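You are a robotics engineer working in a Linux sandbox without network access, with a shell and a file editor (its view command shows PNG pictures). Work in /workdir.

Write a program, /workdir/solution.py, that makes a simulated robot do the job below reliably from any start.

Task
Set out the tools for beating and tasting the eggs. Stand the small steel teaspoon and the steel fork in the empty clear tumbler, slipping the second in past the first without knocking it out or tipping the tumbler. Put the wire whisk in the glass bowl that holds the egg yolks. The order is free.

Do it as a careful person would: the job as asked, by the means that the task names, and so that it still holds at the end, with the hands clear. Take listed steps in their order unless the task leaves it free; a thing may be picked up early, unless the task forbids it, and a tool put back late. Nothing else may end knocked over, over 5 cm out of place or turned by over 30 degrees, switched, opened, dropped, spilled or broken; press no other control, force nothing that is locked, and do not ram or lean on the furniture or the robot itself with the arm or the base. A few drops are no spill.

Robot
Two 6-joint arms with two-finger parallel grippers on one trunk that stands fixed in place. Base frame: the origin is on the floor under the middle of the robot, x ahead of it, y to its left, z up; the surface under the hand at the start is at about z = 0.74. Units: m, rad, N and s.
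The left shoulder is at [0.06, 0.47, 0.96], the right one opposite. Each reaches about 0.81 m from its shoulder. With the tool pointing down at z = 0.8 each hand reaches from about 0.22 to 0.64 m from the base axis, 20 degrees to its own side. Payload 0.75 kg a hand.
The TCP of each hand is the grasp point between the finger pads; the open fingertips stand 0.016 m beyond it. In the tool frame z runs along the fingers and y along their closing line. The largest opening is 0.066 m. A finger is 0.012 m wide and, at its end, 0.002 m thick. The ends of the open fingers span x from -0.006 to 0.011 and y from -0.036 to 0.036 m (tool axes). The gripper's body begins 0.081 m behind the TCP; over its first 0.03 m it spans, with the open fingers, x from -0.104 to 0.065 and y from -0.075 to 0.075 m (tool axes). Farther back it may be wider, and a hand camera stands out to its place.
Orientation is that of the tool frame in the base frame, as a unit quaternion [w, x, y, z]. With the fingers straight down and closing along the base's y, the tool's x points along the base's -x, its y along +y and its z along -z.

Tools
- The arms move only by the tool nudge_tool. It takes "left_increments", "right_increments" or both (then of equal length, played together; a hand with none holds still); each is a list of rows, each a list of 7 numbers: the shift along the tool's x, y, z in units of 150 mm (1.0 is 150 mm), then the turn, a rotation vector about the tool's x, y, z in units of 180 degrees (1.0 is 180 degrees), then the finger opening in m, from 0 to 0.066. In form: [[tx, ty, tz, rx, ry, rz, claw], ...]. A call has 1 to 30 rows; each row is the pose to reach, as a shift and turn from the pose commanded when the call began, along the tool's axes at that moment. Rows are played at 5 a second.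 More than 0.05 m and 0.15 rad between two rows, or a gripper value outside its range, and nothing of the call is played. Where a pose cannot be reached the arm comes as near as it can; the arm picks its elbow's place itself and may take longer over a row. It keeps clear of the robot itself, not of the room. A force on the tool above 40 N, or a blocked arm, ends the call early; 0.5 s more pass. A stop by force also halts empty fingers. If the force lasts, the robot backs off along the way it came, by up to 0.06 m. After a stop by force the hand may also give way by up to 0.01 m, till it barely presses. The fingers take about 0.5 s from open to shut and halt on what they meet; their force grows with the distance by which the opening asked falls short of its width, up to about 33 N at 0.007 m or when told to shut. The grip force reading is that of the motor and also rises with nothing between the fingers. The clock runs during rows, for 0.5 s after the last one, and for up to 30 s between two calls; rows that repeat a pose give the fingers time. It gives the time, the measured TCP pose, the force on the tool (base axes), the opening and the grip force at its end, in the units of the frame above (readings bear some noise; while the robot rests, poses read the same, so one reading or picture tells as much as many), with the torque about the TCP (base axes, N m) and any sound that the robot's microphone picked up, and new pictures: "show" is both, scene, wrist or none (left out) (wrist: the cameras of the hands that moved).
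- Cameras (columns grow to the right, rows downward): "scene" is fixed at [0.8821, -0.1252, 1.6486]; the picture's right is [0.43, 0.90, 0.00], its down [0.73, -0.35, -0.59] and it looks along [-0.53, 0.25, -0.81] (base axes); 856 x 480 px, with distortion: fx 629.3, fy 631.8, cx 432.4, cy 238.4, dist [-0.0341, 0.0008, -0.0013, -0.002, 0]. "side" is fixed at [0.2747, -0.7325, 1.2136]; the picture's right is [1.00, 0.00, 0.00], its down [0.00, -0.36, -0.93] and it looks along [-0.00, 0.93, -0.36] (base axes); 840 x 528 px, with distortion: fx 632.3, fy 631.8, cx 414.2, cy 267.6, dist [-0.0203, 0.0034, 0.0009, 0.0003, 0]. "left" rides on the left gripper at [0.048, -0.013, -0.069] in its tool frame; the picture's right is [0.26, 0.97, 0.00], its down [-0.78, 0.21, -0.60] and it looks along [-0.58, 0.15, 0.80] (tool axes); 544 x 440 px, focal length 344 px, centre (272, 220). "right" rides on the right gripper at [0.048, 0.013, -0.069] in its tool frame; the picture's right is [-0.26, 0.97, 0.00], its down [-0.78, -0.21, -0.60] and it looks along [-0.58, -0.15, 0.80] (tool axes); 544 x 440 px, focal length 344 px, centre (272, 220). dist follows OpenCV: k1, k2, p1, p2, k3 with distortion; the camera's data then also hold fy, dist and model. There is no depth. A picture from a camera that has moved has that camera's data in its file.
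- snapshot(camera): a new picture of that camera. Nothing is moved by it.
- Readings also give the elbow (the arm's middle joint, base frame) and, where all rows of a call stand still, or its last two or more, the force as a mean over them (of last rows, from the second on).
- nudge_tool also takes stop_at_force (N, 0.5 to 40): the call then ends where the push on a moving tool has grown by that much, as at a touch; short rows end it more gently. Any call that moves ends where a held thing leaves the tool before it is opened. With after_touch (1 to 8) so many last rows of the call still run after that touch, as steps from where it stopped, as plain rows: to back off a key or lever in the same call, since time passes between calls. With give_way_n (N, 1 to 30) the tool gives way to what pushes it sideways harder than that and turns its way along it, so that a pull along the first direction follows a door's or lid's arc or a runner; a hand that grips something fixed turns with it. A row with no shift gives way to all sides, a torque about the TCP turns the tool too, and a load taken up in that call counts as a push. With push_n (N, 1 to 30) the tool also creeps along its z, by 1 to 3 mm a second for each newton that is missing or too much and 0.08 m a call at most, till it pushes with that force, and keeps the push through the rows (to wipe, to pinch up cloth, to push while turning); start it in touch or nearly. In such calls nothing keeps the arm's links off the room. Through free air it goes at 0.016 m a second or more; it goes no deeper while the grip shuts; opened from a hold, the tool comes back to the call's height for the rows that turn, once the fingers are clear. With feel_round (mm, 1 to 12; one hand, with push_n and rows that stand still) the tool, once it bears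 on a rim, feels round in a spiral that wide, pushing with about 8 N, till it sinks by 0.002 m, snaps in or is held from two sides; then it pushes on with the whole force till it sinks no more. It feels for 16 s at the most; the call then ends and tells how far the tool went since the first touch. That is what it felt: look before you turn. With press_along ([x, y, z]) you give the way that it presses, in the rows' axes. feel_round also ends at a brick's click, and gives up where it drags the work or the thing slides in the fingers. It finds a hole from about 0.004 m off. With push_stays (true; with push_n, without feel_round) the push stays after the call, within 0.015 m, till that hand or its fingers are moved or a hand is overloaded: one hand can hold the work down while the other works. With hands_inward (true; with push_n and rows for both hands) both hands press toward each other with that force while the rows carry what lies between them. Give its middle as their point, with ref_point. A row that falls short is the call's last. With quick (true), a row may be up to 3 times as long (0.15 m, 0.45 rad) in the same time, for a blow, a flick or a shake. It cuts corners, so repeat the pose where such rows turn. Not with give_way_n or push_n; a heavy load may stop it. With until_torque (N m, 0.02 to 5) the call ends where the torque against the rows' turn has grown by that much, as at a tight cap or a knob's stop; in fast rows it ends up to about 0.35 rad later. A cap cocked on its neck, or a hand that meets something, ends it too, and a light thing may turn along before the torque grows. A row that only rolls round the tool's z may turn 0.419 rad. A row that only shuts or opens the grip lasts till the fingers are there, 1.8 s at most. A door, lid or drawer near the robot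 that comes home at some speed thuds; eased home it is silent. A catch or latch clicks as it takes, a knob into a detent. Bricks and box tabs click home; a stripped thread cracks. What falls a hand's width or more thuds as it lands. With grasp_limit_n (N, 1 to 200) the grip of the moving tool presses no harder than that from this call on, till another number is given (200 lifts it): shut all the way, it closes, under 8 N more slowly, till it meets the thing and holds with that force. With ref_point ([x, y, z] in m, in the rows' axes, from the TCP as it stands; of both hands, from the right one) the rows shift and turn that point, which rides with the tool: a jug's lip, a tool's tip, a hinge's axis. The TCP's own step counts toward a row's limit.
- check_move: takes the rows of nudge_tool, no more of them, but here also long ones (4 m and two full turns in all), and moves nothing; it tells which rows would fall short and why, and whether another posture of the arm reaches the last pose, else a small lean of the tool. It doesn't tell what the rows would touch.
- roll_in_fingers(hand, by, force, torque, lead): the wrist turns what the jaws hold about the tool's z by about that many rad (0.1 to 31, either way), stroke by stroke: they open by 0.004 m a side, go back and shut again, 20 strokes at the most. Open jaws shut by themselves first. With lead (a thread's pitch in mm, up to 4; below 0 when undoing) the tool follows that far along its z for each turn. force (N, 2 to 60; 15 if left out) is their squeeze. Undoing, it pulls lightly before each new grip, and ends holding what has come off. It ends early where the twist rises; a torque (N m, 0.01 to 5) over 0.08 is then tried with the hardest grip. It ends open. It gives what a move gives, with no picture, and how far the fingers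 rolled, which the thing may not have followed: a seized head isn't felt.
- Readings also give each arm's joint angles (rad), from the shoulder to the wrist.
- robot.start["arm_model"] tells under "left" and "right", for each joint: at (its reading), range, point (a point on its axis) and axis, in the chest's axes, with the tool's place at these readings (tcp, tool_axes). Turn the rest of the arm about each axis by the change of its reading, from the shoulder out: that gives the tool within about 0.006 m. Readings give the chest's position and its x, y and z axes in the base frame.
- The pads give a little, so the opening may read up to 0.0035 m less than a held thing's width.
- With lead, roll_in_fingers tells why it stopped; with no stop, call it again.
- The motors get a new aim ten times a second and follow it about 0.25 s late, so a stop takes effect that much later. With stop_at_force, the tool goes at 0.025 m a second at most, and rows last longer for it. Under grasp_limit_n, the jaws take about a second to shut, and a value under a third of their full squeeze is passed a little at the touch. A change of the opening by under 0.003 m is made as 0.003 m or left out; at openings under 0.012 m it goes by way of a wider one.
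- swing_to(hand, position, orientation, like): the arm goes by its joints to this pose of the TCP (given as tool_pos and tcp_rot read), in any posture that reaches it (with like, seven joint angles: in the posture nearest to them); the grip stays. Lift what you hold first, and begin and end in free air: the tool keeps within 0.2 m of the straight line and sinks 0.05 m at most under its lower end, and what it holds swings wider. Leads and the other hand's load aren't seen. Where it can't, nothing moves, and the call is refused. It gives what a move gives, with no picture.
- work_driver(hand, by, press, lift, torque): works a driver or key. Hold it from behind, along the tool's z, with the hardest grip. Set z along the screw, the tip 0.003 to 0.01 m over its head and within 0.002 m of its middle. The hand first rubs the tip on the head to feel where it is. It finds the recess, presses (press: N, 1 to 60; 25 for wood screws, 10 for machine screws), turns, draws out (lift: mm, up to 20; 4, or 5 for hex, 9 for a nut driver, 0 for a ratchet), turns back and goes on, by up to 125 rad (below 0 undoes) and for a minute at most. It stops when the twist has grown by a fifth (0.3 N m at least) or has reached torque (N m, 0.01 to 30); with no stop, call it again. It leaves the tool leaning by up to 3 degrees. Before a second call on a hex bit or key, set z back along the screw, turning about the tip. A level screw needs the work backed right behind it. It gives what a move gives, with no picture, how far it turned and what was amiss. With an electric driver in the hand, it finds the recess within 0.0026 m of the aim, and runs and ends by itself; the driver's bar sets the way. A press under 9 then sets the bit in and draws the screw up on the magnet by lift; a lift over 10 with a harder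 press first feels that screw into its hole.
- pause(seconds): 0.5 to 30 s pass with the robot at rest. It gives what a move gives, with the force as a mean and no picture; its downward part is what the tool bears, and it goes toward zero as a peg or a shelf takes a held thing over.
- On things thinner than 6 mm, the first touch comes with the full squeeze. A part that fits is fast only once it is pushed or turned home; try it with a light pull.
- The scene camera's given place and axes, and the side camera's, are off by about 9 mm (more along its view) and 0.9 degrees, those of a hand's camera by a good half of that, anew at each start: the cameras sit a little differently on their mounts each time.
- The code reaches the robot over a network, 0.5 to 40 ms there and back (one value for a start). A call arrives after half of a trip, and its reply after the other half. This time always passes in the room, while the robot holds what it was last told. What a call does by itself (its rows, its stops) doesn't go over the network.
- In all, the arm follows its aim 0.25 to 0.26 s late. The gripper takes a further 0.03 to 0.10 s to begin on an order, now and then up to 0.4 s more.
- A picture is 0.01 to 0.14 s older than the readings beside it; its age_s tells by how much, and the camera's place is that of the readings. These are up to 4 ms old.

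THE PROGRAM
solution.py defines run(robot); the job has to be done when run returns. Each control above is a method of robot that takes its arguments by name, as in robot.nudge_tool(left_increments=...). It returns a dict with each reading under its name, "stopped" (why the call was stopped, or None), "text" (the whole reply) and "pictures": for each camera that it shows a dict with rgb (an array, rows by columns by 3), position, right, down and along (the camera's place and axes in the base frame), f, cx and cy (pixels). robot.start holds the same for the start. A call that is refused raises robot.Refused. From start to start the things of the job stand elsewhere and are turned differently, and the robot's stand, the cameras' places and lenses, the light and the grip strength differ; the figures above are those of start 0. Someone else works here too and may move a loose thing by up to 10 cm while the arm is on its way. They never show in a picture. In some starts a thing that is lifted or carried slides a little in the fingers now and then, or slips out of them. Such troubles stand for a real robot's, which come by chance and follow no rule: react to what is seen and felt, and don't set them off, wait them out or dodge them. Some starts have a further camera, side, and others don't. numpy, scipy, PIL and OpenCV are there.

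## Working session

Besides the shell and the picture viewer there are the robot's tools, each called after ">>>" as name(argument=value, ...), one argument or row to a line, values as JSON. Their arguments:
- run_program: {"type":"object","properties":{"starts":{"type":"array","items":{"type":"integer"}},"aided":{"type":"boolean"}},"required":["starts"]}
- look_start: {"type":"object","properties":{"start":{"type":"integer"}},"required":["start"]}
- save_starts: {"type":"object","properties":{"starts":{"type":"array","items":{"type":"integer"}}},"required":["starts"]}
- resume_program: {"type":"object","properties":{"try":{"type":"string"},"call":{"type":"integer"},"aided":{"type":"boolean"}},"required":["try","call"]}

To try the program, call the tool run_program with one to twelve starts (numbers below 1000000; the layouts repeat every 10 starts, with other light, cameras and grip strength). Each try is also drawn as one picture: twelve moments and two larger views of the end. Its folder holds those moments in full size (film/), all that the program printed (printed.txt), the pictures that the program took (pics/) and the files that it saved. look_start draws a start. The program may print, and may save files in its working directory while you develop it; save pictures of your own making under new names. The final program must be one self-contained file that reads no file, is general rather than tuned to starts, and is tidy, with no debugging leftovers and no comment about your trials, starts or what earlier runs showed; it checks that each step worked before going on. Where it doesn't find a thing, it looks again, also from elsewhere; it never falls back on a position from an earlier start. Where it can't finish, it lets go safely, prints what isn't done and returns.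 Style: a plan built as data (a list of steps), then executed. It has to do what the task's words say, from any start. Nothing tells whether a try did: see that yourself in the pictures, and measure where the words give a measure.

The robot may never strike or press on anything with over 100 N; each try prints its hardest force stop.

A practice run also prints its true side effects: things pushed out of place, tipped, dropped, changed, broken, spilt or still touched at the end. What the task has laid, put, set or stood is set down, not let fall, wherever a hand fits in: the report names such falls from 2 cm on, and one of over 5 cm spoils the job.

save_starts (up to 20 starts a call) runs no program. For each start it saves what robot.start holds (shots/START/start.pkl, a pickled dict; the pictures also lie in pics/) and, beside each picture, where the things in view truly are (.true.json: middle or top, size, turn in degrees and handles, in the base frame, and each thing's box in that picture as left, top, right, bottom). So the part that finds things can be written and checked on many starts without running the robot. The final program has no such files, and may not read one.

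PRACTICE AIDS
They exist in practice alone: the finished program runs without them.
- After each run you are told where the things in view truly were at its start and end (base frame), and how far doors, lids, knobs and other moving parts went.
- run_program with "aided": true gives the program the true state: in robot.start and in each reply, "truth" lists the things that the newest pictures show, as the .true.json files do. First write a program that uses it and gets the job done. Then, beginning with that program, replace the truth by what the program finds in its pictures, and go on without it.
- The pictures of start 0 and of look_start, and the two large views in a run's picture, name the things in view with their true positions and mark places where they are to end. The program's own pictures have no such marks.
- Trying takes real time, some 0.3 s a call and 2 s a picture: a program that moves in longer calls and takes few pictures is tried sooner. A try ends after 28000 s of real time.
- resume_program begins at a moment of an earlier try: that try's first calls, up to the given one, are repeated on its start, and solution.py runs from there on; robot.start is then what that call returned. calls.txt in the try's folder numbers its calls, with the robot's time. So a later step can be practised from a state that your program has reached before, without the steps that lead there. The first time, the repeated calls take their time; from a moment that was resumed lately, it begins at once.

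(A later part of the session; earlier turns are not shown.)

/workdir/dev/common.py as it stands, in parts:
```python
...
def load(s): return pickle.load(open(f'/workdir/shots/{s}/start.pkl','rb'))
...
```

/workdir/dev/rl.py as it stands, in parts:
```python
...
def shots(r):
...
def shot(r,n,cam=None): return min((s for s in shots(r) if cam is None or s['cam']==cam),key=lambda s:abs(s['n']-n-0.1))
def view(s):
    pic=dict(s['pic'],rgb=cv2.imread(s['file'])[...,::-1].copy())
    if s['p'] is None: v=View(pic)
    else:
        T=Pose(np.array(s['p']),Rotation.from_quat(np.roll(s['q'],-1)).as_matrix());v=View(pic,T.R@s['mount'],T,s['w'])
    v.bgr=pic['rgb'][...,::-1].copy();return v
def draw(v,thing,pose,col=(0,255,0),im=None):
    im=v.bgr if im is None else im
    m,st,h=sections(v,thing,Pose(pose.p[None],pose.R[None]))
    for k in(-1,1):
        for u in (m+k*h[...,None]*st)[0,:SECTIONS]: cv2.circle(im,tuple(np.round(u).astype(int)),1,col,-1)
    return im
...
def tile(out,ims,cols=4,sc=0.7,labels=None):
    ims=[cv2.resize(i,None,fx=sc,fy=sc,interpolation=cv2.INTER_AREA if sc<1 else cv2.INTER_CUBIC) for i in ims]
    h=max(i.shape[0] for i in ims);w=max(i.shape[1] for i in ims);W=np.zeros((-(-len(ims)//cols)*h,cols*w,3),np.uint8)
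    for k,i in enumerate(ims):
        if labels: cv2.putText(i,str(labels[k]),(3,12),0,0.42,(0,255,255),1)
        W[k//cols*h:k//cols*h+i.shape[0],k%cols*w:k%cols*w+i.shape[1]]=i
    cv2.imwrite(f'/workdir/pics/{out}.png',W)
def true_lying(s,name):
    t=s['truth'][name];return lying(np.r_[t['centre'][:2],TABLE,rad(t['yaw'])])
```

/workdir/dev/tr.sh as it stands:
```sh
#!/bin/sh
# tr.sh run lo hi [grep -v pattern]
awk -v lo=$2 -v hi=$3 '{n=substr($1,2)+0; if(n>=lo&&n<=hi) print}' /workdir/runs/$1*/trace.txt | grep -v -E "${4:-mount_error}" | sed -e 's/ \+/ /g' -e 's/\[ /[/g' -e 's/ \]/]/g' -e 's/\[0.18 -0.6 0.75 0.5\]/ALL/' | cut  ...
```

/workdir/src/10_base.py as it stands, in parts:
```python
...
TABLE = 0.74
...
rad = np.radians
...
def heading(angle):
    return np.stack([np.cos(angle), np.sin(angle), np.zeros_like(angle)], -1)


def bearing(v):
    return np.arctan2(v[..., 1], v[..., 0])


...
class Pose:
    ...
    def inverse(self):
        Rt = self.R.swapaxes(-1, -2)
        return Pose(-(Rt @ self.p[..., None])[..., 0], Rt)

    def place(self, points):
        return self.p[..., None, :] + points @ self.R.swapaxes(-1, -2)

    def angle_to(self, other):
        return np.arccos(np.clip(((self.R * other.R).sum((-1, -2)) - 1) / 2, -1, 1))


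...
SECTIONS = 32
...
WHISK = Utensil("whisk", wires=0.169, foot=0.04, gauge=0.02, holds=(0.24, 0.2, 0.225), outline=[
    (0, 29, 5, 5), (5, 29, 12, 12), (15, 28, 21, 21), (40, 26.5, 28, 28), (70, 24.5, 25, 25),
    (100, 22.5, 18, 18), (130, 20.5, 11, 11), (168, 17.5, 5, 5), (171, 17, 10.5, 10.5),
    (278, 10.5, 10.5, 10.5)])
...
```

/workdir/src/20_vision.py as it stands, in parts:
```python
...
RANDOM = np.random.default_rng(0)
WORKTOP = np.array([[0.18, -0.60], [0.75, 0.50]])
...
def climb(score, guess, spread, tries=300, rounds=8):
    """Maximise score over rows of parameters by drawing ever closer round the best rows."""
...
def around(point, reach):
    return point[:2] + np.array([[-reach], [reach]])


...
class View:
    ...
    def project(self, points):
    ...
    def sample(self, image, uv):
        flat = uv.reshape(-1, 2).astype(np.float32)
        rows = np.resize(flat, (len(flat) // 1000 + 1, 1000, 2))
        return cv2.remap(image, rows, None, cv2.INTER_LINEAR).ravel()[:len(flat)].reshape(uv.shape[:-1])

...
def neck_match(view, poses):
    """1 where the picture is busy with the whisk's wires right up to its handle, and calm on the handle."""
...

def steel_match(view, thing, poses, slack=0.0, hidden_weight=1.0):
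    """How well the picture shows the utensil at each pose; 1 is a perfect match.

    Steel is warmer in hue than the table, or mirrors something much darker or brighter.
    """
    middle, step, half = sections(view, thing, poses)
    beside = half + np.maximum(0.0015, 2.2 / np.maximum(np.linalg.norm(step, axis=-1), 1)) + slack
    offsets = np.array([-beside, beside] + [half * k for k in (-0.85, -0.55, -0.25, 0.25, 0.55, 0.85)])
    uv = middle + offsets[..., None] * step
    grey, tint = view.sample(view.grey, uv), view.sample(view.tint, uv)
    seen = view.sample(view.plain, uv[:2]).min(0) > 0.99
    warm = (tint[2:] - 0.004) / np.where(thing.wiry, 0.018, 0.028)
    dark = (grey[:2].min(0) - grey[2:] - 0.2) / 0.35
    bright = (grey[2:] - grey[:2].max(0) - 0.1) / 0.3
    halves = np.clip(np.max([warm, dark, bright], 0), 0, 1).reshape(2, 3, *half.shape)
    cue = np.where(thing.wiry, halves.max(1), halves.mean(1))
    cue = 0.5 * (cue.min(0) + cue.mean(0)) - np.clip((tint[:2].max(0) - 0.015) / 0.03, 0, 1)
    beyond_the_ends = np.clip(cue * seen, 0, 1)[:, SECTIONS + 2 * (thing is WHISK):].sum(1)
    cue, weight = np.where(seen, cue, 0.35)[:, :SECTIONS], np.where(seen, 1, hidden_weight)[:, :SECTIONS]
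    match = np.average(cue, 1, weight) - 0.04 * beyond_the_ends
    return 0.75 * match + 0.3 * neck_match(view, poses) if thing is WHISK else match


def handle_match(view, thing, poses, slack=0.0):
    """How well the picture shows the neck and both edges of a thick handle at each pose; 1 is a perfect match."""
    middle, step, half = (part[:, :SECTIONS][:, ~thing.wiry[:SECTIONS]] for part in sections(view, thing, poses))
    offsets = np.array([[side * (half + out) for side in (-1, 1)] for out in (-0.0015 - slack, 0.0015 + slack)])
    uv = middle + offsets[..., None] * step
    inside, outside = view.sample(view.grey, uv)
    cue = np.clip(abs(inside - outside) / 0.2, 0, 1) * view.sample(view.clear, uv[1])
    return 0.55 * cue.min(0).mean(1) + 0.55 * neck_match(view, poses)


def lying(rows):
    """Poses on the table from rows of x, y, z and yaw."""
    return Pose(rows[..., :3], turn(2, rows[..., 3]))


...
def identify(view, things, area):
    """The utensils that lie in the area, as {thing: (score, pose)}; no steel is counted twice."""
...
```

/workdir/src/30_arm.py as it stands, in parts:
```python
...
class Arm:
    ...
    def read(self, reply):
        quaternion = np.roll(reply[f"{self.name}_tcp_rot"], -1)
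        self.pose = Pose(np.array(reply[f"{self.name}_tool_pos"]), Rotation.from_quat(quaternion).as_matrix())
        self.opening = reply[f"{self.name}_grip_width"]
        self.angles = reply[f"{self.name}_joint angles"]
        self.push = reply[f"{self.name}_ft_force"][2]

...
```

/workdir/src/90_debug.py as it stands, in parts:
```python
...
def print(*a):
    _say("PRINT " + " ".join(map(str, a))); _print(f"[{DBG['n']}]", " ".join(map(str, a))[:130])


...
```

View /workdir/runs/020_start25/film.png

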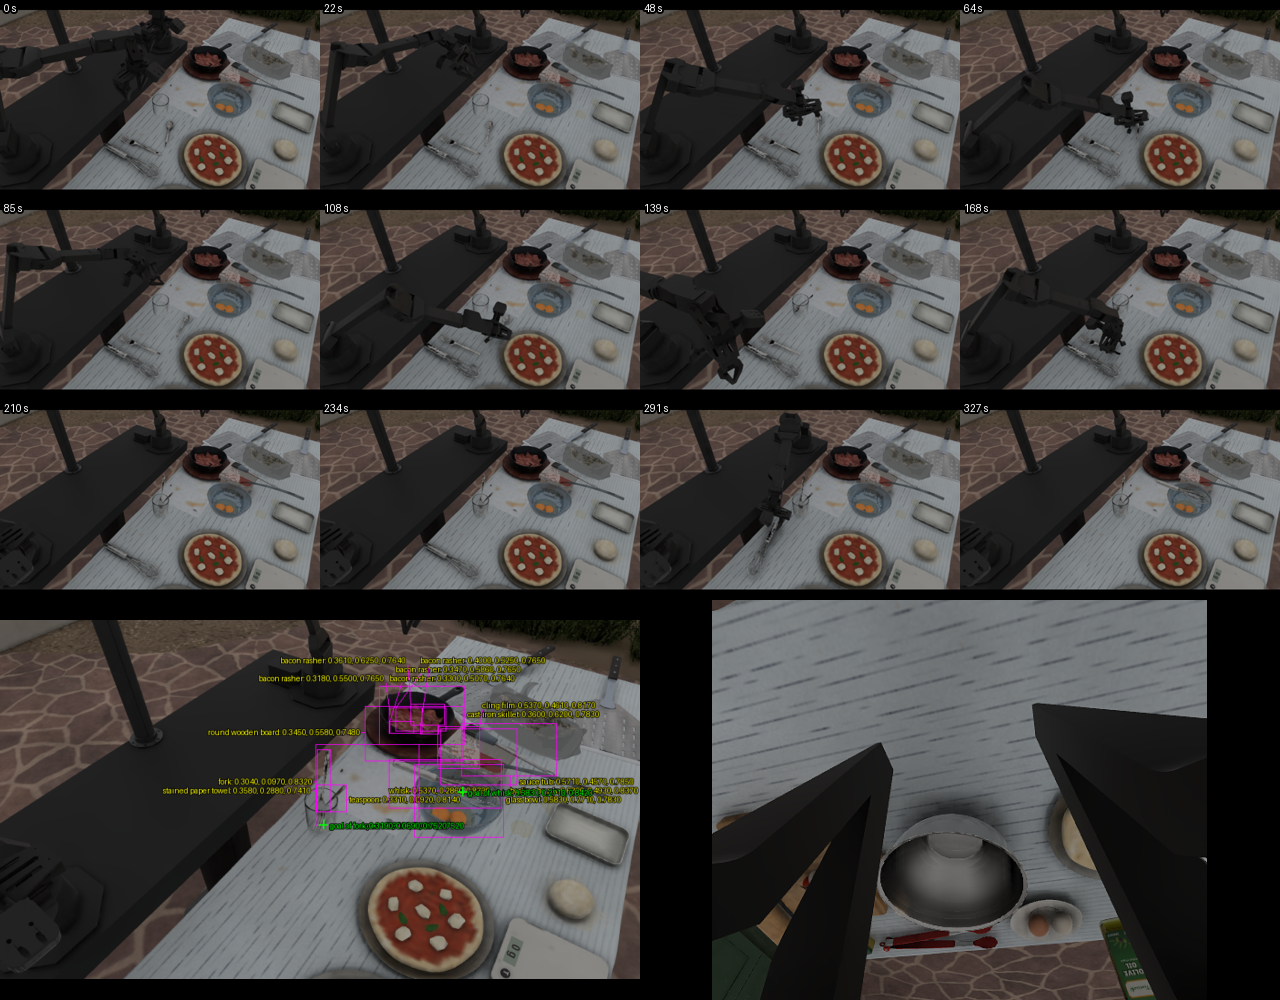

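```bash
cd /workdir; cat dev/rl.py; sh dev/tr.sh 020_start25 172 216 'mount_error|travel|refit|identify' | cut -c1-190
```

```text
import sys,time,pickle,types,glob,os;sys.path.insert(0,'/workdir/dev')
exec(''.join(open('/workdir/src/'+f).read() for f in('10_base.py','20_vision.py','30_arm.py','40_plan.py')))
np.set_printoptions(precision=3,suppress=True,linewidth=170)
TH={t.name:t for t in(TEASPOON,FORK,WHISK)}
def rundir(r): return glob.glob(f'/workdir/runs/{r}*')[0]
def shots(r):
    d=rundir(r);S=pickle.load(open(d+'/data.pkl','rb'))['shots']
    for cam in('left','right','scene','side'):
        F=sorted(glob.glob(f'{d}/pics/*_{cam}.png'),key=lambda f:int(os.path.basename(f).split('_')[0]));C=[s for s in S if s['cam']==cam]
        if len(F)!=len(C): print('mismatch',d,cam,len(F),len(C))
        for s,f in zip(C,F): s['file']=f;s['run']=os.path.basename(d)
        M=[s['mount'] for s in C if s['mount'] is not None]
        for s in C:
            if s['mount'] is None: s['mount']=M[-1] if M else np.zeros(3)
    return S
def shot(r,n,cam=None): return min((s for s in shots(r) if cam is None or s['cam']==cam),key=lambda s:abs(s['n']-n-0.1))
def view(s):
    pic=dict(s['pic'],rgb=cv2.imread(s['file'])[...,::-1].copy())
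    if s['p'] is None: v=View(pic)
    else:
        T=Pose(np.array(s['p']),Rotation.from_quat(np.roll(s['q'],-1)).as_matrix());v=View(pic,T.R@s['mount'],T,s['w'])
    v.bgr=pic['rgb'][...,::-1].copy();return v
def draw(v,thing,pose,col=(0,255,0),im=None):
    im=v.bgr if im is None else im
    m,st,h=sections(v,thing,Pose(pose.p[None],pose.R[None]))
    for k in(-1,1):
        for u in (m+k*h[...,None]*st)[0,:SECTIONS]: cv2.circle(im,tuple(np.round(u).astype(int)),1,col,-1)
    return im
def ring(v,rim,r,col=(255,0,255)):
    for u in v.project(rim+CIRCLE*r): cv2.circle(v.bgr,tuple(np.round(u).astype(int)),1,col,-1)
def tile(out,ims,cols=4,sc=0.7,labels=None):
    ims=[cv2.resize(i,None,fx=sc,fy=sc,interpolation=cv2.INTER_AREA if sc<1 else cv2.INTER_CUBIC) for i in ims]
    h=max(i.shape[0] for i in ims);w=max(i.shape[1] for i in ims);W=np.zeros((-(-len(ims)//cols)*h,cols*w,3),np.uint8)
    for k,i in enumerate(ims):
        if labels: cv2.putText(i,str(labels[k]),(3,12),0,0.42,(0,255,255),1)
        W[k//cols*h:k//cols*h+i.shape[0],k%cols*w:k%cols*w+i.shape[1]]=i
    cv2.imwrite(f'/workdir/pics/{out}.png',W)
def true_lying(s,name):
    t=s['truth'][name];return lying(np.r_[t['centre'][:2],TABLE,rad(t['yaw'])])
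[172 270s] sight(G(left whisk s=0.240 a=12 r=0 k=0), bowl of yolks)
[172 270s] best_entry -> (1.000, E(az0))
[175 277s] left.steer p=[0.453 0.278 1.002] lag=[-0. 1. 7.] w=0.0659 F=[5.0, -2.0, 6.2] err [0.768 -1.584 2.203] 0.5deg
[176 278s] find_vessel(bowl of yolks, [0.497 0.2 0.657 0.36]) -> ([0.59 0.279 0.833], 0.842) [0.1s]
[176 278s] shows_yolks([0.59 0.279 0.833]) -> True [0.0s]
[176 278s] align bowl of yolks True offset [14. 8. 0.]
[176 278s] pick(G(left whisk s=0.240 a=12 r=0 k=0))
[178 283s] align whisk True offset [-1. 18. 0.]
[179 285s] left.set_fingers p=[0.278 -0.048 0.871] lag=[1. 3. 4.] w=0.0451 F=[-4.4, 8.4, 2.4] (0.045)
[180 287s] left.steer p=[0.273 -0.059 0.806] lag=[-0. 3. 3.] w=0.0451 F=[0.4, -2.2, 4.0] err [-0.589 -0.056 -1.471] 0.5deg
[182 289s] left.steer p=[0.27 -0.077 0.768] lag=[-1. 8. 1.] w=0.0451 F=[-6.1, 18.5, 6.1] err [-0.781 5.942 -1.809] 0.8deg
[184 290s] left.steer p=[0.269 -0.09 0.768] lag=[-0. 6. 1.] w=0.0451 F=[-8.5, 23.8, 3.1] err [0.293 -2.015 0.5] 0.8deg
[193 297s] left.touch_down p=[0.269 -0.092 0.757] lag=[-0. 4. 4.] w=0.0448 F=[-4.2, 9.4, 7.3] (0.757, 0.016)
[194 298s] held_at(G(left whisk s=0.240 a=12 r=0 k=0), <[0.293 -0.198 0.736] yaw-78 sl-) -> G(left whisk s=0.245 a=14 r=0 k=0) [0.0s]
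[195 299s] left.set_fingers p=[0.27 -0.092 0.756] lag=[1. 4. 4.] w=0.0197 F=[-2.4, 8.6, 6.4] (0.000, 0.000)
[196 300s] TRUE whisk [0.298, -0.178, 0.802] yaw -73.0 tilt 1
[196 300s] bring(bowl of yolks)
[197 305s] TRUE whisk [0.549, 0.283, 0.971] yaw 2.0 tilt 26
[199 307s] TRUE whisk [0.545, 0.284, 0.941] yaw 3.0 tilt 23
[199 307s] left.steer p=[0.45 0.28 0.972] lag=[1. 1. -8.] w=0.0197 F=[20.1, -8.3, 1.5] err [-1.887 0.544 1.544] 0.3deg
[201 308s] find_vessel(tumbler, ALL) -> ([0.312 0.084 0.839], 0.979) [0.3s]
[201 308s] find_vessel(bowl of yolks, ALL) -> ([0.577 0.273 0.84], 0.801) [0.1s]
[201 308s] lower(bowl of yolks)
[203 310s] TRUE whisk [0.547, 0.284, 0.929] yaw 3.0 tilt 22
[203 310s] left.steer p=[0.45 0.279 0.958] lag=[-0. 1. -1.] w=0.0197 F=[13.0, -6.0, 2.4] err [-1.087 -0.156 7.444] 1.1deg
[204 312s] TRUE whisk [0.547, 0.284, 0.911] yaw 3.0 tilt 22
[204 312s] left.steer p=[0.45 0.279 0.94] lag=[-2. 0. 8.] w=0.0197 F=[2.2, -1.8, 5.8] err [-1.187 -0.256 8.844] 1.4deg
[206 312s] find_vessel(tumbler, ALL) -> ([0.312 0.084 0.839], 0.979) [0.3s]
[206 312s] find_vessel(bowl of yolks, ALL) -> ([0.577 0.271 0.84], 0.809) [0.1s]
[207 314s] TRUE whisk [0.547, 0.284, 0.88] yaw 3.0 tilt 23
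[207 314s] left.steer p=[0.451 0.279 0.911] lag=[-2. 1. 7.] w=0.0197 F=[1.4, -1.0, 4.9] err [-0.387 -0.056 -0.156] 0.3deg
[208 315s] TRUE whisk [0.55, 0.284, 0.874] yaw 3.0 tilt 19
[208 315s] left.steer p=[0.452 0.279 0.898] lag=[-1. 0. 9.] w=0.0197 F=[0.6, -1.6, 6.8] err [0.813 -0.256 1.594] 0.4deg
[209 316s] TRUE whisk [0.55, 0.285, 0.866] yaw 4.0 tilt 15
[209 316s] left.steer p=[0.451 0.279 0.881] lag=[-2. 0. 8.] w=0.0197 F=[2.9, -1.0, 5.0] err [-0.587 0.044 -0.356] 0.3deg
[210 317s] TRUE whisk [0.552, 0.285, 0.862] yaw 5.0 tilt 12
[210 317s] left.steer p=[0.452 0.279 0.872] lag=[-1. 0. 9.] w=0.0197 F=[2.6, -1.8, 5.9] err [0.413 -0.256 0.144] 0.3deg
[210 317s] release(bowl of yolks)
[211 319s] TRUE whisk [0.537, 0.286, 0.839] yaw 3.0 tilt 7
[211 319s] left.set_fingers p=[0.452 0.279 0.87] lag=[-1. -0. 7.] w=0.0446 F=[-3.8, 1.7, 3.7] (0.045)
[212 322s] left.steer p=[0.461 0.277 0.99] lag=[-0. -1. -13.] w=0.0446 F=[-0.9, -0.7, -8.6] err [1.252 -1.036 -19.762] 2.5deg
[213 323s] left.set_fingers p=[0.461 0.278 0.992] lag=[0. -1. -10.] w=0.0656 F=[10.1, -4.4, -2.3] (0.066)
[214 324s] find_vessel(bowl of yolks, [0.55 0.239 0.63 0.319]) -> ([0.6 0.283 0.829], 0.745) [0.1s]
[214 324s] find_leaning(whisk, bowl of yolks, [0.6 0.283 0.829], 0.000) -> (0.815, <[0.551 0.315 0.824] yaw7 sl-22>) [0.3s]
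```

```bash
cd /workdir; export OMP_NUM_THREADS=1; rm -f pics/m1.png; python3 - <<'E'
exec(open('dev/rl.py').read())
ims=[];L=[]
for r,ns in(('020_start25',(176,198,200,205,214)),('020_start27',(222,227,236))):
    for n in ns:
        s=shot(r,n,'left');ims.append(view(s).bgr);L.append(f"{r} {s['n']}")
tile('m1',ims,4,0.7,L)
E
ls runs/020_start25/film | tail -3
```

```text
09_234s.png
10_291s.png
11_327s.png
```

View /workdir/pics/m1.png

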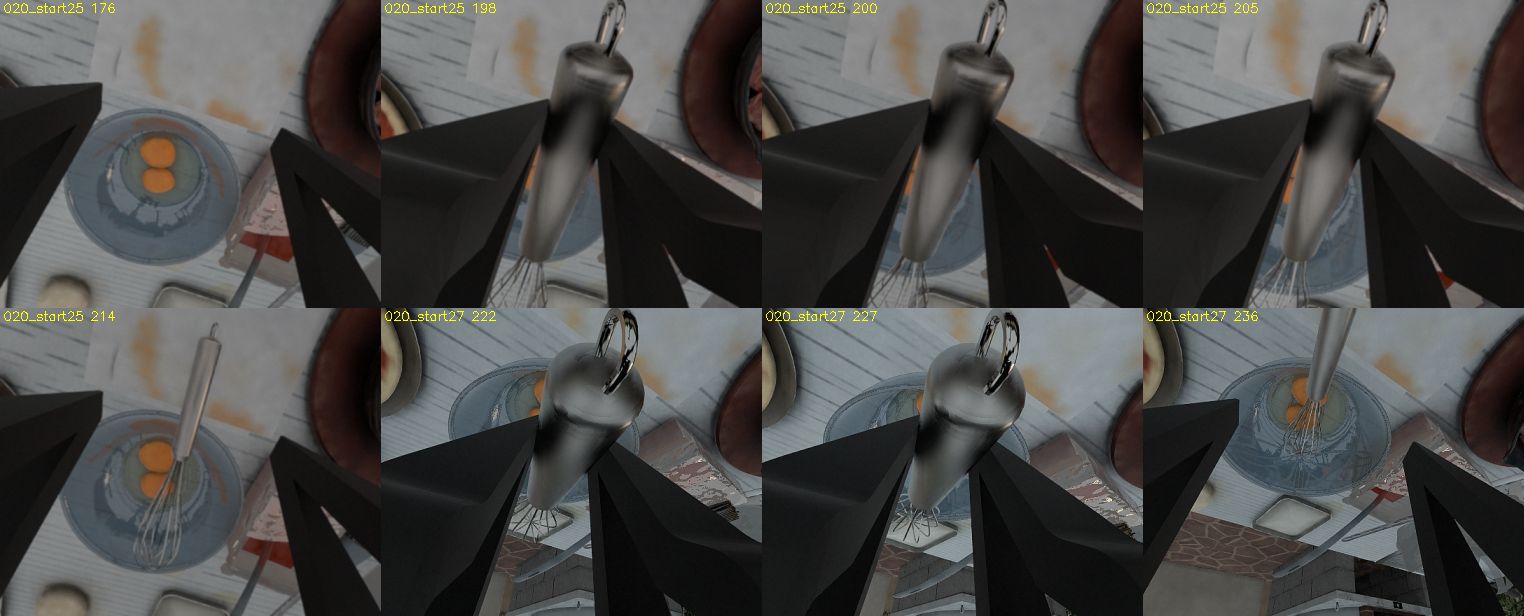

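```bash
cd /workdir; sh dev/tr.sh 020_start27 118 185 'mount_error|travel|find_vessel|set_fingers' | cut -c1-210
```

```text
[120 180s] TRUE whisk [0.409, -0.093, 0.767] yaw -97.0 tilt 7
[121 181s] right.touch_down p=[0.42 -0.048 0.765] lag=[-2. -1. 4.] w=0.0193 F=[-6.3, -4.0, 4.3] (0.761, 0.035)
[122 182s] TRUE whisk [0.406, -0.093, 0.767] yaw -97.0 tilt 0
[123 184s] sight(G(left whisk s=0.240 a=32 r=0 k=0), bowl of yolks)
[123 184s] best_entry -> (1.000, E(az0))
[126 192s] left.steer p=[0.429 0.246 1.009] lag=[-1. 1. 9.] w=0.0661 F=[0.5, -0.8, 6.2] err [2.752 -1.454 6.48] 0.7deg
[127 193s] shows_yolks([0.575 0.263 0.829]) -> True [0.0s]
[127 193s] align bowl of yolks True offset [-8. -11. 0.]
[127 193s] pick(G(left whisk s=0.240 a=32 r=0 k=0))
[129 198s] identify((whisk), [0.24 -0.255 0.58 0.085]) -> {whisk:(0.787, <[0.399 -0.122 0.735] yaw-96 sl0>)} [0.8s]
[129 198s] align whisk True offset [-19. -48. 0.]
[132 203s] TRUE teaspoon [0.309, 0.064, 0.812] yaw -174.0 tilt 72
[132 203s] left.steer p=[0.414 0.018 0.804] lag=[1. 4. 8.] w=0.0451 F=[-8.3, 9.8, 8.9] err [0.653 1.717 2.142] 0.6deg
[133 204s] refit(whisk, <[0.399 -0.122 0.735] yaw-96 sl0>) -> (0.832, <[0.407 -0.115 0.745] yaw-95 sl1>) [0.1s]
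[134 205s] TRUE teaspoon [0.311, 0.044, 0.808] yaw 170.0 tilt 58
[134 205s] TRUE fork [0.265, 0.032, 0.84] yaw -4.0 tilt 74
[134 205s] left.steer p=[0.424 -0.011 0.798] lag=[8. -2. 33.] w=0.0451 F=[-5.7, 9.2, 23.8] err [7.528 -5.812 25.329] 3.2deg
[135 206s] refit(whisk, <[0.407 -0.115 0.745] yaw-95 sl1>) -> (0.896, <[0.406 -0.108 0.748] yaw-95 sl3>) [0.1s]
[136 207s] TRUE teaspoon [0.309, 0.048, 0.808] yaw 175.0 tilt 61
[136 207s] TRUE fork [0.262, 0.037, 0.838] yaw -8.0 tilt 70
[136 207s] left.steer p=[0.42 -0.005 0.799] lag=[12. -8. 34.] w=0.0451 F=[15.5, -14.7, 20.0] err [3.975 -6.275 0.8] 3.0deg
[137 208s] TRUE teaspoon [0.309, 0.052, 0.808] yaw -179.0 tilt 65
[137 208s] TRUE fork [0.263, 0.041, 0.836] yaw -12.0 tilt 67
[137 208s] left.steer p=[0.419 0.003 0.8] lag=[15. -7. 35.] w=0.0451 F=[18.4, -14.5, 21.1] err [2.775 1.225 1.2] 0.6deg
[138 208s] left.steer p=[0.419 0.003 0.8] lag=[18. -6. 35.] w=0.0451 F=[11.9, -6.4, 21.1] err [2.975 1.625 0.] 0.4deg
[140 210s] TRUE teaspoon [0.307, 0.058, 0.81] yaw -170.0 tilt 70
[140 210s] TRUE fork [0.263, 0.046, 0.834] yaw -17.0 tilt 63
[140 210s] PRINT whisk: the left hand did not meet the table where it should
[140 210s] attempt(whisk, bowl of yolks)
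[140 210s] survey()
[142 216s] identify((whisk), ALL) -> {} [0.9s]
[142 216s] look_at(<[0.399 -0.122 0.74] yaw-96 sl0>)
[144 221s] identify((whisk), ALL) -> {whisk:(0.711, <[0.421 -0.066 0.739] yaw-103 sl0>)} [0.7s]
[144 221s] look_at -> {tumbler:(0.750, <[0.32 0.133 0.834] yaw90 sl0>), whisk:(0.711, <[0.421 -0.066 0.739] yaw-103 sl0>)}
[144 221s] direct(whisk, bowl of yolks, <[0.421 -0.066 0.74] yaw-103 sl0>) -> (0.945, G(left whisk s=0.240 a=22 r=0 k=0)) [0.1s]
[144 221s] sight(G(left whisk s=0.240 a=22 r=0 k=0), bowl of yolks)
[144 221s] best_entry -> (0.994, E(az20))
[147 229s] left.steer p=[0.438 0.178 1.002] lag=[1. 1. 5.] w=0.0661 F=[4.9, -3.2, 6.4] err [0.424 -1.77 -0.986] 0.1deg
[148 230s] shows_yolks([0.578 0.262 0.826]) -> True [0.0s]
[148 230s] align bowl of yolks True offset [-4. -12. 0.]
[148 230s] pick(G(left whisk s=0.240 a=22 r=0 k=0))
[150 235s] identify((whisk), [0.266 -0.2 0.606 0.14]) -> {whisk:(0.782, <[0.4 -0.084 0.74] yaw-98 sl0>)} [0.7s]
[150 235s] align whisk False offset [-4. -12. 0.]
[150 235s] PRINT whisk: the whisk does not lie as expected
[150 235s] attempt(whisk, bowl of yolks)
[150 235s] survey()
[152 240s] identify((whisk), ALL) -> {} [0.9s]
[152 240s] look_at(<[0.4 -0.084 0.74] yaw-98 sl0>)
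[154 244s] identify((whisk), ALL) -> {whisk:(0.751, <[0.41 -0.082 0.746] yaw-104 sl0>)} [0.8s]
[154 244s] look_at -> {tumbler:(0.792, <[0.311 0.131 0.824] yaw90 sl0>), bowl of yolks:(0.558, <[0.579 0.262 0.825] yaw90 sl0>), whisk:(0.751, <[0.41 -0.082 0.746] yaw-104 sl0>)}
[154 244s] direct(whisk, bowl of yolks, <[0.4 -0.084 0.74] yaw-98 sl0>) -> (-0.324, G(left whisk s=0.240 a=32 r=0 k=-10)) [0.1s]
[154 244s] stopover(whisk, bowl of yolks, ((0.445, G(right whisk s=0.200 a=-25 r=-12 k=-12) -> (0.472, G(right whisk s=0.200 a=-25 r=-12 k=0), <[0.38 -0.075 0.74] yaw-120 sl0>) [1.6s]
[154 244s] direct(whisk, bowl of yolks, <[0.38 -0.075 0.74] yaw-120 sl0>) -> (0.688, G(left whisk s=0.240 a=32 r=0 k=0)) [0.1s]
[154 244s] pick(G(right whisk s=0.200 a=-25 r=-12 k=0))
[157 255s] identify((whisk), [0.23 -0.254 0.57 0.086]) -> {whisk:(0.781, <[0.4 -0.032 0.738] yaw-104 sl0>)} [0.8s]
[157 255s] align whisk False offset [-4. -12. 0.]
[157 255s] PRINT whisk: the whisk does not lie as expected
[157 255s] attempt(whisk, bowl of yolks)
[157 255s] survey()
[159 261s] identify((whisk), ALL) -> {whisk:(0.603, <[0.417 0.012 0.743] yaw-93 sl0>)} [0.9s]
[159 261s] look_at(<[0.415 0.013 0.74] yaw-93 sl0>)
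[161 266s] identify((whisk), ALL) -> {whisk:(0.705, <[0.405 -0.07 0.737] yaw-96 sl0>)} [0.7s]
[161 266s] look_at -> {whisk:(0.705, <[0.405 -0.07 0.737] yaw-96 sl0>)}
[161 266s] look_at(<[0.4 -0.032 0.74] yaw-104 sl0>)
[163 269s] identify((whisk), ALL) -> {whisk:(0.799, <[0.394 -0.108 0.738] yaw-99 sl0>)} [0.6s]
[163 269s] look_at -> {whisk:(0.799, <[0.394 -0.108 0.738] yaw-99 sl0>)}
[163 269s] direct(whisk, bowl of yolks, <[0.394 -0.108 0.74] yaw-99 sl0>) -> (-0.874, G(left whisk s=0.240 a=32 r=0 k=-10)) [0.1s]
[163 269s] stopover(whisk, bowl of yolks, ((0.704, G(right whisk s=0.200 a=-25 r=-12 k=0))) -> (0.558, G(right whisk s=0.200 a=-25 r=-22 k=-12), <[0.38 -0.075 0.74] yaw-120 sl0>) [1.4s]
[163 269s] direct(whisk, bowl of yolks, <[0.38 -0.075 0.74] yaw-120 sl0>) -> (0.688, G(left whisk s=0.240 a=32 r=0 k=0)) [0.1s]
[163 269s] pick(G(right whisk s=0.200 a=-25 r=-22 k=-12))
[166 280s] identify((whisk), [0.224 -0.278 0.564 0.062]) -> {whisk:(0.770, <[0.387 -0.097 0.744] yaw-102 sl0>)} [0.9s]
[166 280s] align whisk False offset [-4. -12. 0.]
[167 283s] right.steer p=[0.432 -0.021 0.815] lag=[-2. -3. -3.] w=0.0661 F=[9.4, 7.3, 0.2] err [-0.28 0.345 -3.772] 0.4deg
[168 283s] refit(whisk, <[0.387 -0.097 0.744] yaw-102 sl0>) -> (0.833, <[0.398 -0.103 0.752] yaw-102 sl2>) [0.1s]
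[169 285s] right.steer p=[0.408 -0.051 0.777] lag=[-7. -3. -15.] w=0.0451 F=[15.1, 13.3, -7.7] err [-5.37 -0.117 -10.864] 1.3deg
[170 286s] refit(whisk, <[0.398 -0.103 0.752] yaw-102 sl2>) -> (0.934, <[0.395 -0.107 0.739] yaw-105 sl-1>) [0.1s]
[171 286s] right.steer p=[0.412 -0.056 0.776] lag=[-8. -3. -15.] w=0.0451 F=[14.5, 10.3, -8.1] err [-0.204 0.869 -0.7] 0.3deg
[185 296s] right.touch_down p=[0.418 -0.054 0.77] lag=[-2. -1. 4.] w=0.0451 F=[-5.3, -2.5, 3.3] (0.764, 0.016)
```

```bash
cd /workdir; sh dev/tr.sh 020_start27 0 122 'mount_error|travel|set_fingers|steer|refit|TRUE (teaspoon|fork)|held_at' | cut -c1-230 | grep -v -E "look_at\(|rim_past|touch_down" | tail -52; python3 - <<'E'
exec(open('dev/rl.py').read())
for n in (104,127,129,133):
    s=shot('020_start27',n);print(s['n'],s['cam'],s['offset'],{k:(v[0],round(np.degrees(bearing(v[1][:,0])))) for k,v in s['poses'].items()})
E
```

```text
[9 22s] best_entry -> (0.957, E(az-170))
[14 36s] find_vessel(tumbler, [0.219 -0.026 0.379 0.134]) -> ([0.29 0.049 0.828], 1.000) [0.0s]
[14 36s] align tumbler True offset [-9. -5. 0.]
[14 36s] pick(G(left teaspoon s=0.113 a=32 r=0 k=0))
[16 40s] identify((teaspoon, fork, whisk), [0.227 -0.179 0.567 0.161]) -> {teaspoon:(0.861, <[0.405 -0.025 0.744] yaw-108 sl0>), fork:(0.775, <[0.357 -0.166 0.743] yaw-11 sl0>)} [2.1s]
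[16 40s] align teaspoon True offset [-1. -21. 0.]
[30 56s] bring(tumbler)
[34 63s] lower(tumbler)
[42 72s] release(tumbler)
[46 77s] find_vessel(tumbler, [0.248 0.008 0.328 0.088]) -> ([0.291 0.05 0.827], 0.979) [0.0s]
[46 77s] find_leaning(teaspoon, tumbler, [0.291 0.05 0.827], -2.967) -> (0.891, <[0.309 0.053 0.797] yaw-171 sl-57>) [0.5s]
[46 77s] attempt(fork, tumbler)
[46 77s] survey()
[49 84s] find_vessel(tumbler, ALL) -> ([0.301 0.031 0.834], 0.604) [0.3s]
[49 84s] find_vessel(bowl of yolks, ALL) -> ([0.586 0.248 0.831], 0.893) [0.1s]
[49 84s] identify((fork, whisk), ALL) -> {fork:(0.974, <[0.355 -0.144 0.74] yaw-12 sl0>), whisk:(0.653, <[0.361 -0.229 0.74] yaw1 sl0>)} [1.5s]
[49 84s] direct(fork, tumbler, <[0.355 -0.144 0.74] yaw-12 sl0>) -> (0.882, G(right fork s=0.159 a=2 r=0 k=0)) [0.1s]
[49 84s] sight(G(right fork s=0.159 a=2 r=0 k=0), tumbler)
[49 84s] best_entry -> (0.882, E(az-80))
[52 92s] find_vessel(tumbler, [0.218 -0.048 0.378 0.112]) -> ([0.303 0.039 0.838], 0.979) [0.0s]
[52 92s] align tumbler True offset [4. -14. 0.]
[52 92s] find_leaning(teaspoon, tumbler, [0.303 0.039 0.838], -2.981) -> (0.811, <[0.313 0.038 0.813] yaw173 sl-53>) [0.5s]
[52 92s] pick(G(right fork s=0.159 a=2 r=0 k=0))
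[54 98s] identify((fork, whisk), [0.19 -0.307 0.53 0.033]) -> {fork:(0.949, <[0.343 -0.149 0.739] yaw-21 sl0>)} [1.4s]
[54 98s] align fork True offset [-13. -26. 0.]
[69 113s] bring(tumbler)
[75 124s] lower(tumbler)
[83 132s] release(tumbler)
[87 138s] find_vessel(tumbler, [0.245 0.001 0.325 0.081]) -> ([0.303 0.038 0.835], 1.000) [0.0s]
[87 138s] find_leaning(fork, tumbler, [0.303 0.038 0.835], -1.396) -> (0.759, <[0.288 0.058 0.839] yaw-71 sl-51>) [0.4s]
[87 138s] find_leaning(teaspoon, tumbler, [0.303 0.038 0.835], 3.012) -> (0.608, <[0.309 0.007 0.82] yaw145 sl-76>) [0.3s]
[87 138s] attempt(whisk, bowl of yolks)
[87 138s] survey()
[89 143s] find_vessel(tumbler, ALL) -> ([0.283 0.028 0.83], 0.604) [0.3s]
[89 143s] find_vessel(bowl of yolks, ALL) -> ([0.575 0.243 0.832], 0.890) [0.1s]
[89 143s] identify((whisk), ALL) -> {whisk:(0.658, <[0.346 -0.233 0.733] yaw1 sl0>)} [0.8s]
[89 143s] direct(whisk, bowl of yolks, <[0.343 -0.234 0.74] yaw-7 sl0>) -> (-2.779, G(left whisk s=0.240 a=22 r=0 k=-10)) [0.1s]
[89 143s] stopover(whisk, bowl of yolks, ((0.920, G(right whisk s=0.200 a=0 r=0 k=0)), (0) -> (0.751, G(right whisk s=0.200 a=-25 r=-12 k=0), <[0.405 -0.1 0.74] yaw-105 sl0>) [1.3s]
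[89 143s] direct(whisk, bowl of yolks, <[0.405 -0.1 0.74] yaw-105 sl0>) -> (0.751, G(left whisk s=0.240 a=32 r=0 k=0)) [0.1s]
[89 143s] pick(G(right whisk s=0.200 a=-25 r=-12 k=0))
[91 150s] identify((whisk), [0.173 -0.404 0.513 -0.064]) -> {whisk:(0.793, <[0.36 -0.234 0.745] yaw-7 sl0>)} [0.8s]
[91 150s] align whisk False offset [-13. -26. 0.]
[110 167s] TRUE whisk [0.36, -0.211, 0.767] yaw 0.0 tilt 12
[111 168s] TRUE whisk [0.356, -0.215, 0.821] yaw 0.0 tilt 13
[111 168s] set_down(<[0.405 -0.1 0.74] yaw-105 sl0>)
[112 174s] TRUE whisk [0.412, -0.096, 0.828] yaw -98.0 tilt 7
[113 175s] TRUE whisk [0.41, -0.095, 0.778] yaw -97.0 tilt 7
[114 176s] TRUE whisk [0.409, -0.094, 0.775] yaw -97.0 tilt 8
[115 177s] TRUE whisk [0.409, -0.095, 0.772] yaw -97.0 tilt 8
[116 177s] TRUE whisk [0.408, -0.095, 0.769] yaw -97.0 tilt 8
[120 180s] TRUE whisk [0.409, -0.093, 0.767] yaw -97.0 tilt 7
[122 182s] TRUE whisk [0.406, -0.093, 0.767] yaw -97.0 tilt 0
108 right [-0.013 -0.026  0.   ] {'bowl of yolks': (array([0.57 , 0.248, 0.825]), 90), 'teaspoon': (array([ 0.292, -0.004,  0.818]), 145), 'fork': (array([0.27 , 0.048, 0.836]), -71), 'tumbler': (array([0.286, 0.027, 0.832]), 90), 'whisk': (array([ 0.36 , -0.234,  0.74 ]), -7)}
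127 left [-0.013 -0.026  0.   ] {'bowl of yolks': (array([0.57 , 0.248, 0.825]), 90), 'teaspoon': (array([ 0.292, -0.004,  0.818]), 145), 'fork': (array([0.27 , 0.048, 0.836]), -71), 'tumbler': (array([0.286, 0.027, 0.832]), 90), 'whisk': (array([ 0.405, -0.1  ,  0.74 ]), -105)}
129 left [-0.008 -0.011  0.   ] {'bowl of yolks': (array([0.575, 0.263, 0.825]), 90), 'teaspoon': (array([0.297, 0.011, 0.818]), 145), 'fork': (array([0.276, 0.063, 0.836]), -71), 'tumbler': (array([0.291, 0.042, 0.832]), 90), 'whisk': (array([ 0.41 , -0.085,  0.74 ]), -105)}
133 left [-0.019 -0.048  0.   ] {'bowl of yolks': (array([0.564, 0.225, 0.825]), 90), 'teaspoon': (array([ 0.286, -0.026,  0.818]), 145), 'fork': (array([0.264, 0.026, 0.836]), -71), 'tumbler': (array([0.28 , 0.005, 0.832]), 90), 'whisk': (array([ 0.399, -0.122,  0.74 ]), -96)}
```

```bash
cd /workdir; export OMP_NUM_THREADS=1; rm -f pics/m1.png; python3 - <<'E'
exec(open('dev/rl.py').read())
ims=[];L=[]
for n,p,y in((129,(0.399,-0.122,0.735),-96),(135,(0.406,-0.108,0.748),-95),(144,(0.421,-0.066,0.739),-103),(150,(0.4,-0.084,0.74),-98),(154,(0.41,-0.082,0.746),-104),(157,(0.4,-0.032,0.738),-104),(161,(0.405,-0.07,0.737),-96),(166,(0.387,-0.097,0.744),-102)):
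    s=shot('020_start27',n);v=view(s);draw(v,WHISK,lying(np.r_[p,rad(y)]));ims.append(v.bgr);L.append(f"{s['cam']} {s['n']}")
tile('m1',ims,4,0.7,L)
E
```

```text
(no output)
```

View /workdir/pics/m1.png

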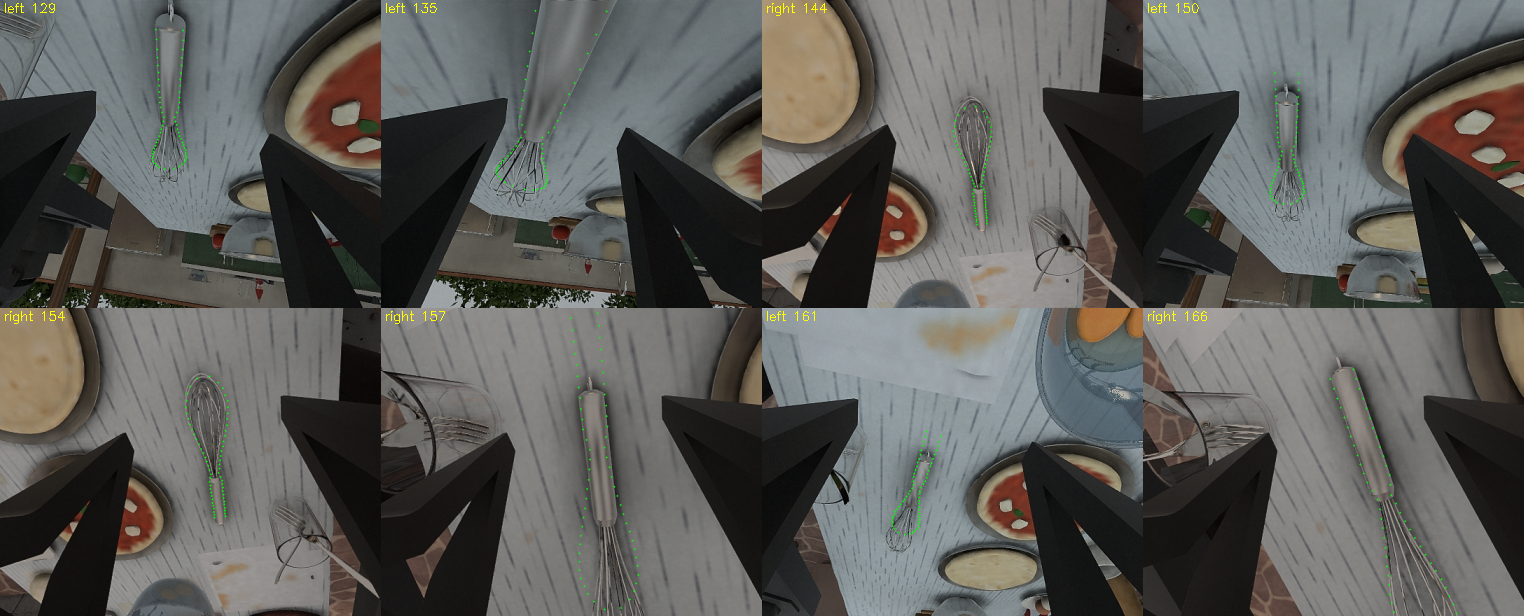

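```bash
cd /workdir; export OMP_NUM_THREADS=1; python3 - <<'E'
exec(open('dev/rl.py').read())
for n,p,y in((150,(0.4,-0.084,0.74),-98),(157,(0.4,-0.032,0.738),-104),(161,(0.405,-0.07,0.737),-96),(166,(0.387,-0.097,0.744),-102)):
    s=shot('020_start27',n);v=view(s);out=[]
    for d in np.arange(-0.02,0.101,0.01):
        r0=np.r_[p+heading(rad(y))*d,rad(y)]
        def sc(r):
            return steel_match(v,WHISK,lying(r))-(8*(r[:,2]-TABLE))**2-(100*((r[:,:3]-r0[:3])@heading(rad(y))))**2
        r,b=climb(sc,r0,[0.003,0.003,0.003,0.03],200,6)
        out.append(f"{b:.2f}/{neck_match(v,lying(r[None]))[0]:.1f}")
    print(n,' '.join(out))
    print([ (round(s,2),p.p) for s,p in [identify(v,[WHISK],around(np.array(p),0.17)).get(WHISK,(0,lying(np.zeros(4)))) for _ in range(2)]])
E
cat dev/e2.py | head -40
```

```text
150 0.75/0.6 0.77/0.6 0.79/0.6 0.78/0.7 0.76/0.5 0.73/0.4 0.67/0.1 0.64/0.1 0.58/0.0 0.57/0.0 0.59/0.0 0.58/-0.0 0.54/-0.0
[(np.float64(0.79), array([ 0.398, -0.089,  0.735])), (np.float64(0.8), array([ 0.397, -0.092,  0.733]))]
157 0.55/0.1 0.68/0.5 0.78/0.8 0.68/0.5 0.60/0.3 0.54/0.1 0.55/0.2 0.57/0.0 0.63/0.2 0.71/0.4 0.67/0.4 0.55/0.2 0.48/0.1
[(np.float64(0.78), array([ 0.401, -0.032,  0.74 ])), (np.float64(0.78), array([ 0.401, -0.032,  0.739]))]
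161 0.64/0.5 0.70/0.5 0.71/0.5 0.69/0.5 0.68/0.2 0.70/0.3 0.69/0.2 0.68/0.2 0.67/0.0 0.65/0.0 0.64/0.0 0.61/0.0 0.61/-0.0
[(np.float64(0.71), array([ 0.405, -0.071,  0.737])), (np.float64(0.71), array([ 0.405, -0.073,  0.735]))]
166 0.64/0.3 0.73/0.5 0.77/0.5 0.68/0.4 0.60/0.2 0.52/0.1 0.43/0.0 0.38/-0.0 0.34/-0.1 0.40/0.3 0.31/0.3 0.33/-0.0 0.34/0.2
[(np.float64(0.76), array([ 0.387, -0.097,  0.744])), (np.float64(0.77), array([ 0.387, -0.097,  0.744]))]
exec(open('/workdir/dev/rl.py').read())
ims=[];lab=[]
for r in sys.argv[1:]:
    S=[s for s in shots(r) if s['stack'][-1:]==['bring'] and s['load'] and s['load'][1]!='whisk' and s['p'] is not None]
    for a,b in zip(S,S[1:]):
        if b['n']-a['n']>3: continue
        V=[view(a),view(b)];g=Grip(types.SimpleNamespace(pose=V[1].tool),TH[b['load'][1]],*b['load'][2:]);e=V[1].tool@g.tool().inverse()
        P=find_held(V,g.thing,e);h=g.held_at(P);t=b['truth'][g.thing.name]
        print(r,b['n'],g.thing.name,f"slide {1000*(h.along-g.along):.0f} swivel {np.degrees(h.pitch-g.pitch):.1f} true {t['tilt']+np.degrees(np.arcsin(e.R[2,0])):.0f}")
        ims.append(draw(V[1],g.thing,P)[:,150:400]);lab.append(f"{r[-6:]} {b['n']}")
tile('m1',ims,cols=8,sc=0.8,labels=lab)
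```

```bash
cd /workdir; export OMP_NUM_THREADS=1; cat > dev/e5.py <<'E'
exec(open('/workdir/dev/rl.py').read())
import re
src=open('/workdir/src/20_vision.py').read()
body=src[src.index('def steel_match'):src.index('def handle_match')]
V={'old':body}
exec(open('/workdir/dev/e5v.py').read())
part=int(sys.argv[1]);names=sys.argv[2:]
runs=sorted(os.path.basename(d) for d in glob.glob('/workdir/runs/0[12][089]_start*') if os.path.basename(d)[:3] in('018','019','020'))
out=[]
for r in runs[part::2]:
    try:S=shots(r)
    except Exception as e: continue
    last=None;cnt=0
    for s in S:
        if s['p'] is None or s['load'] or 'whisk' not in s['truth'] or not s['stack']: continue
        first=s['stack'][-1]=='pick' and s['w']>0.06 and s['p'][2]>0.845
        if not(first or s['stack'][-1]=='look_at'): continue
        t=s['truth']['whisk']
        if abs(t['centre'][2]-0.767)>0.004: continue
        cnt+=1
        if cnt>16: break
        v=view(s);P=true_lying(s,'whisk');vis=v.sample(v.clear,v.project(P.place(WHISK.spine[:32]))).mean()
        rec=dict(r=r,n=s['n'],cam=s['cam'],vis=vis,kind=s['stack'][-1])
        for k in names:
            exec(V[k],globals());RANDOM=np.random.default_rng(0)
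            f=identify(v,[WHISK],WORKTOP if not first else around(P.p,0.17) if vis>0.3 else WORKTOP).get(WHISK)
            rec[k]=None if f is None else (f[0],*((P.inverse()@f[1]).p[:2]),np.degrees(P.angle_to(f[1])))
        out.append(rec)
pickle.dump(out,open(f'/workdir/data/e5_{part}.pkl','wb'))
E
cat > dev/e5v.py <<'E'
V['w2']=body.replace("match = np.average(cue, 1, weight)","match = np.average(cue, 1, weight * np.where(thing.wiry[:SECTIONS] & (thing is WHISK), 0.5, 1))")
V['w3']=body.replace("match = np.average(cue, 1, weight)","match = np.average(cue, 1, weight * np.where(thing.wiry[:SECTIONS] & (thing is WHISK), 0.33, 1))")
V['w2e']=V['w2'].replace("- 0.04 * beyond","- 0.07 * beyond")
E
cat > dev/e5r.py <<'E'
import pickle,numpy as np,sys
R=pickle.load(open('/workdir/data/e5_0.pkl','rb'))+pickle.load(open('/workdir/data/e5_1.pkl','rb'))
names=[k for k in R[0] if k not in('r','n','cam','vis','kind')]
print(len(R),sum(r['vis']>0.6 for r in R))
for k in names:
    good=lambda f:f and abs(f[1])<0.035 and abs(f[2])<0.06 and f[3]<15
    G=[r[k][0] for r in R if r['vis']>0.6 and good(r[k])]
    B=[(round(r[k][0],2),r['r'][2:3]+'_'+r['r'][9:],r['n'],round(r[k][1]*1000),round(r['vis'],1)) for r in R if r[k] and not good(r[k])]
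    print(k,'good',len(G),np.percentile(G,[0,10,25,50,90]).round(2),'rms',np.sqrt(np.mean([r[k][1]**2 for r in R if r['vis']>0.6 and good(r[k])])).round(4),'missed',sum(r['vis']>0.6 and not r[k] for r in R),'bad',len(B))
    print('   ',[tuple(map(str,b)) for b in sorted(B,reverse=True)[:9]].__repr__().replace("'",""))
E
(python3 dev/e5.py 0 old w2 w3 w2e & python3 dev/e5.py 1 old w2 w3 w2e; wait) 2>&1 | tail -5; python3 dev/e5r.py
```

```text
204 121
old good 84 [0.61 0.68 0.73 0.8  0.9 ] rms 0.0138 missed 17 bad 45
    [(0.88, 8_8, 80, 47, 1.0), (0.82, 9_8, 19, 46, 1.0), (0.78, 9_0, 194, -337, 0.3), (0.78, 0_27, 157, -60, 0.8), (0.74, 0_22, 9, -58, 0.5), (0.72, 8_9, 29, -132, 0.7), (0.7, 0_22, 23, -89, 0.4), (0.69, 9_8, 112, 207, 0.2), (0.69, 9_4, 129, 46, 0.6)]
w2 good 87 [0.61 0.66 0.71 0.78 0.9 ] rms 0.0136 missed 21 bad 22
    [(0.89, 8_8, 80, 46, 1.0), (0.83, 9_8, 19, 47, 1.0), (0.79, 9_0, 194, -337, 0.3), (0.75, 0_26, 20, -164, 0.6), (0.72, 8_9, 29, -136, 0.7), (0.68, 0_25, 136, -22, 1.0), (0.66, 9_1, 63, -157, 0.0), (0.65, 9_8, 112, 208, 0.2), (0.65, 8_6, 8, -38, 1.0)]
w3 good 88 [0.6  0.66 0.7  0.79 0.9 ] rms 0.0143 missed 24 bad 16
    [(0.9, 8_8, 80, 52, 1.0), (0.84, 9_8, 19, 46, 1.0), (0.8, 9_0, 194, -337, 0.3), (0.78, 0_26, 20, -164, 0.6), (0.71, 8_9, 29, -140, 0.7), (0.69, 0_25, 136, -22, 1.0), (0.65, 8_9, 17, 51, 1.0), (0.64, 9_1, 63, -157, 0.0), (0.64, 8_8, 8, -116, 1.0)]
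w2e good 86 [0.63 0.67 0.72 0.79 0.9 ] rms 0.0133 missed 24 bad 19
    [(0.82, 9_8, 19, 46, 1.0), (0.75, 9_0, 194, -338, 0.3), (0.75, 0_26, 20, -164, 0.6), (0.68, 8_9, 29, -136, 0.7), (0.68, 0_25, 136, -23, 1.0), (0.66, 9_1, 63, -157, 0.0), (0.65, 9_8, 112, 208, 0.2), (0.65, 8_6, 8, -38, 1.0), (0.64, 9_4, 129, 43, 0.6)]
```

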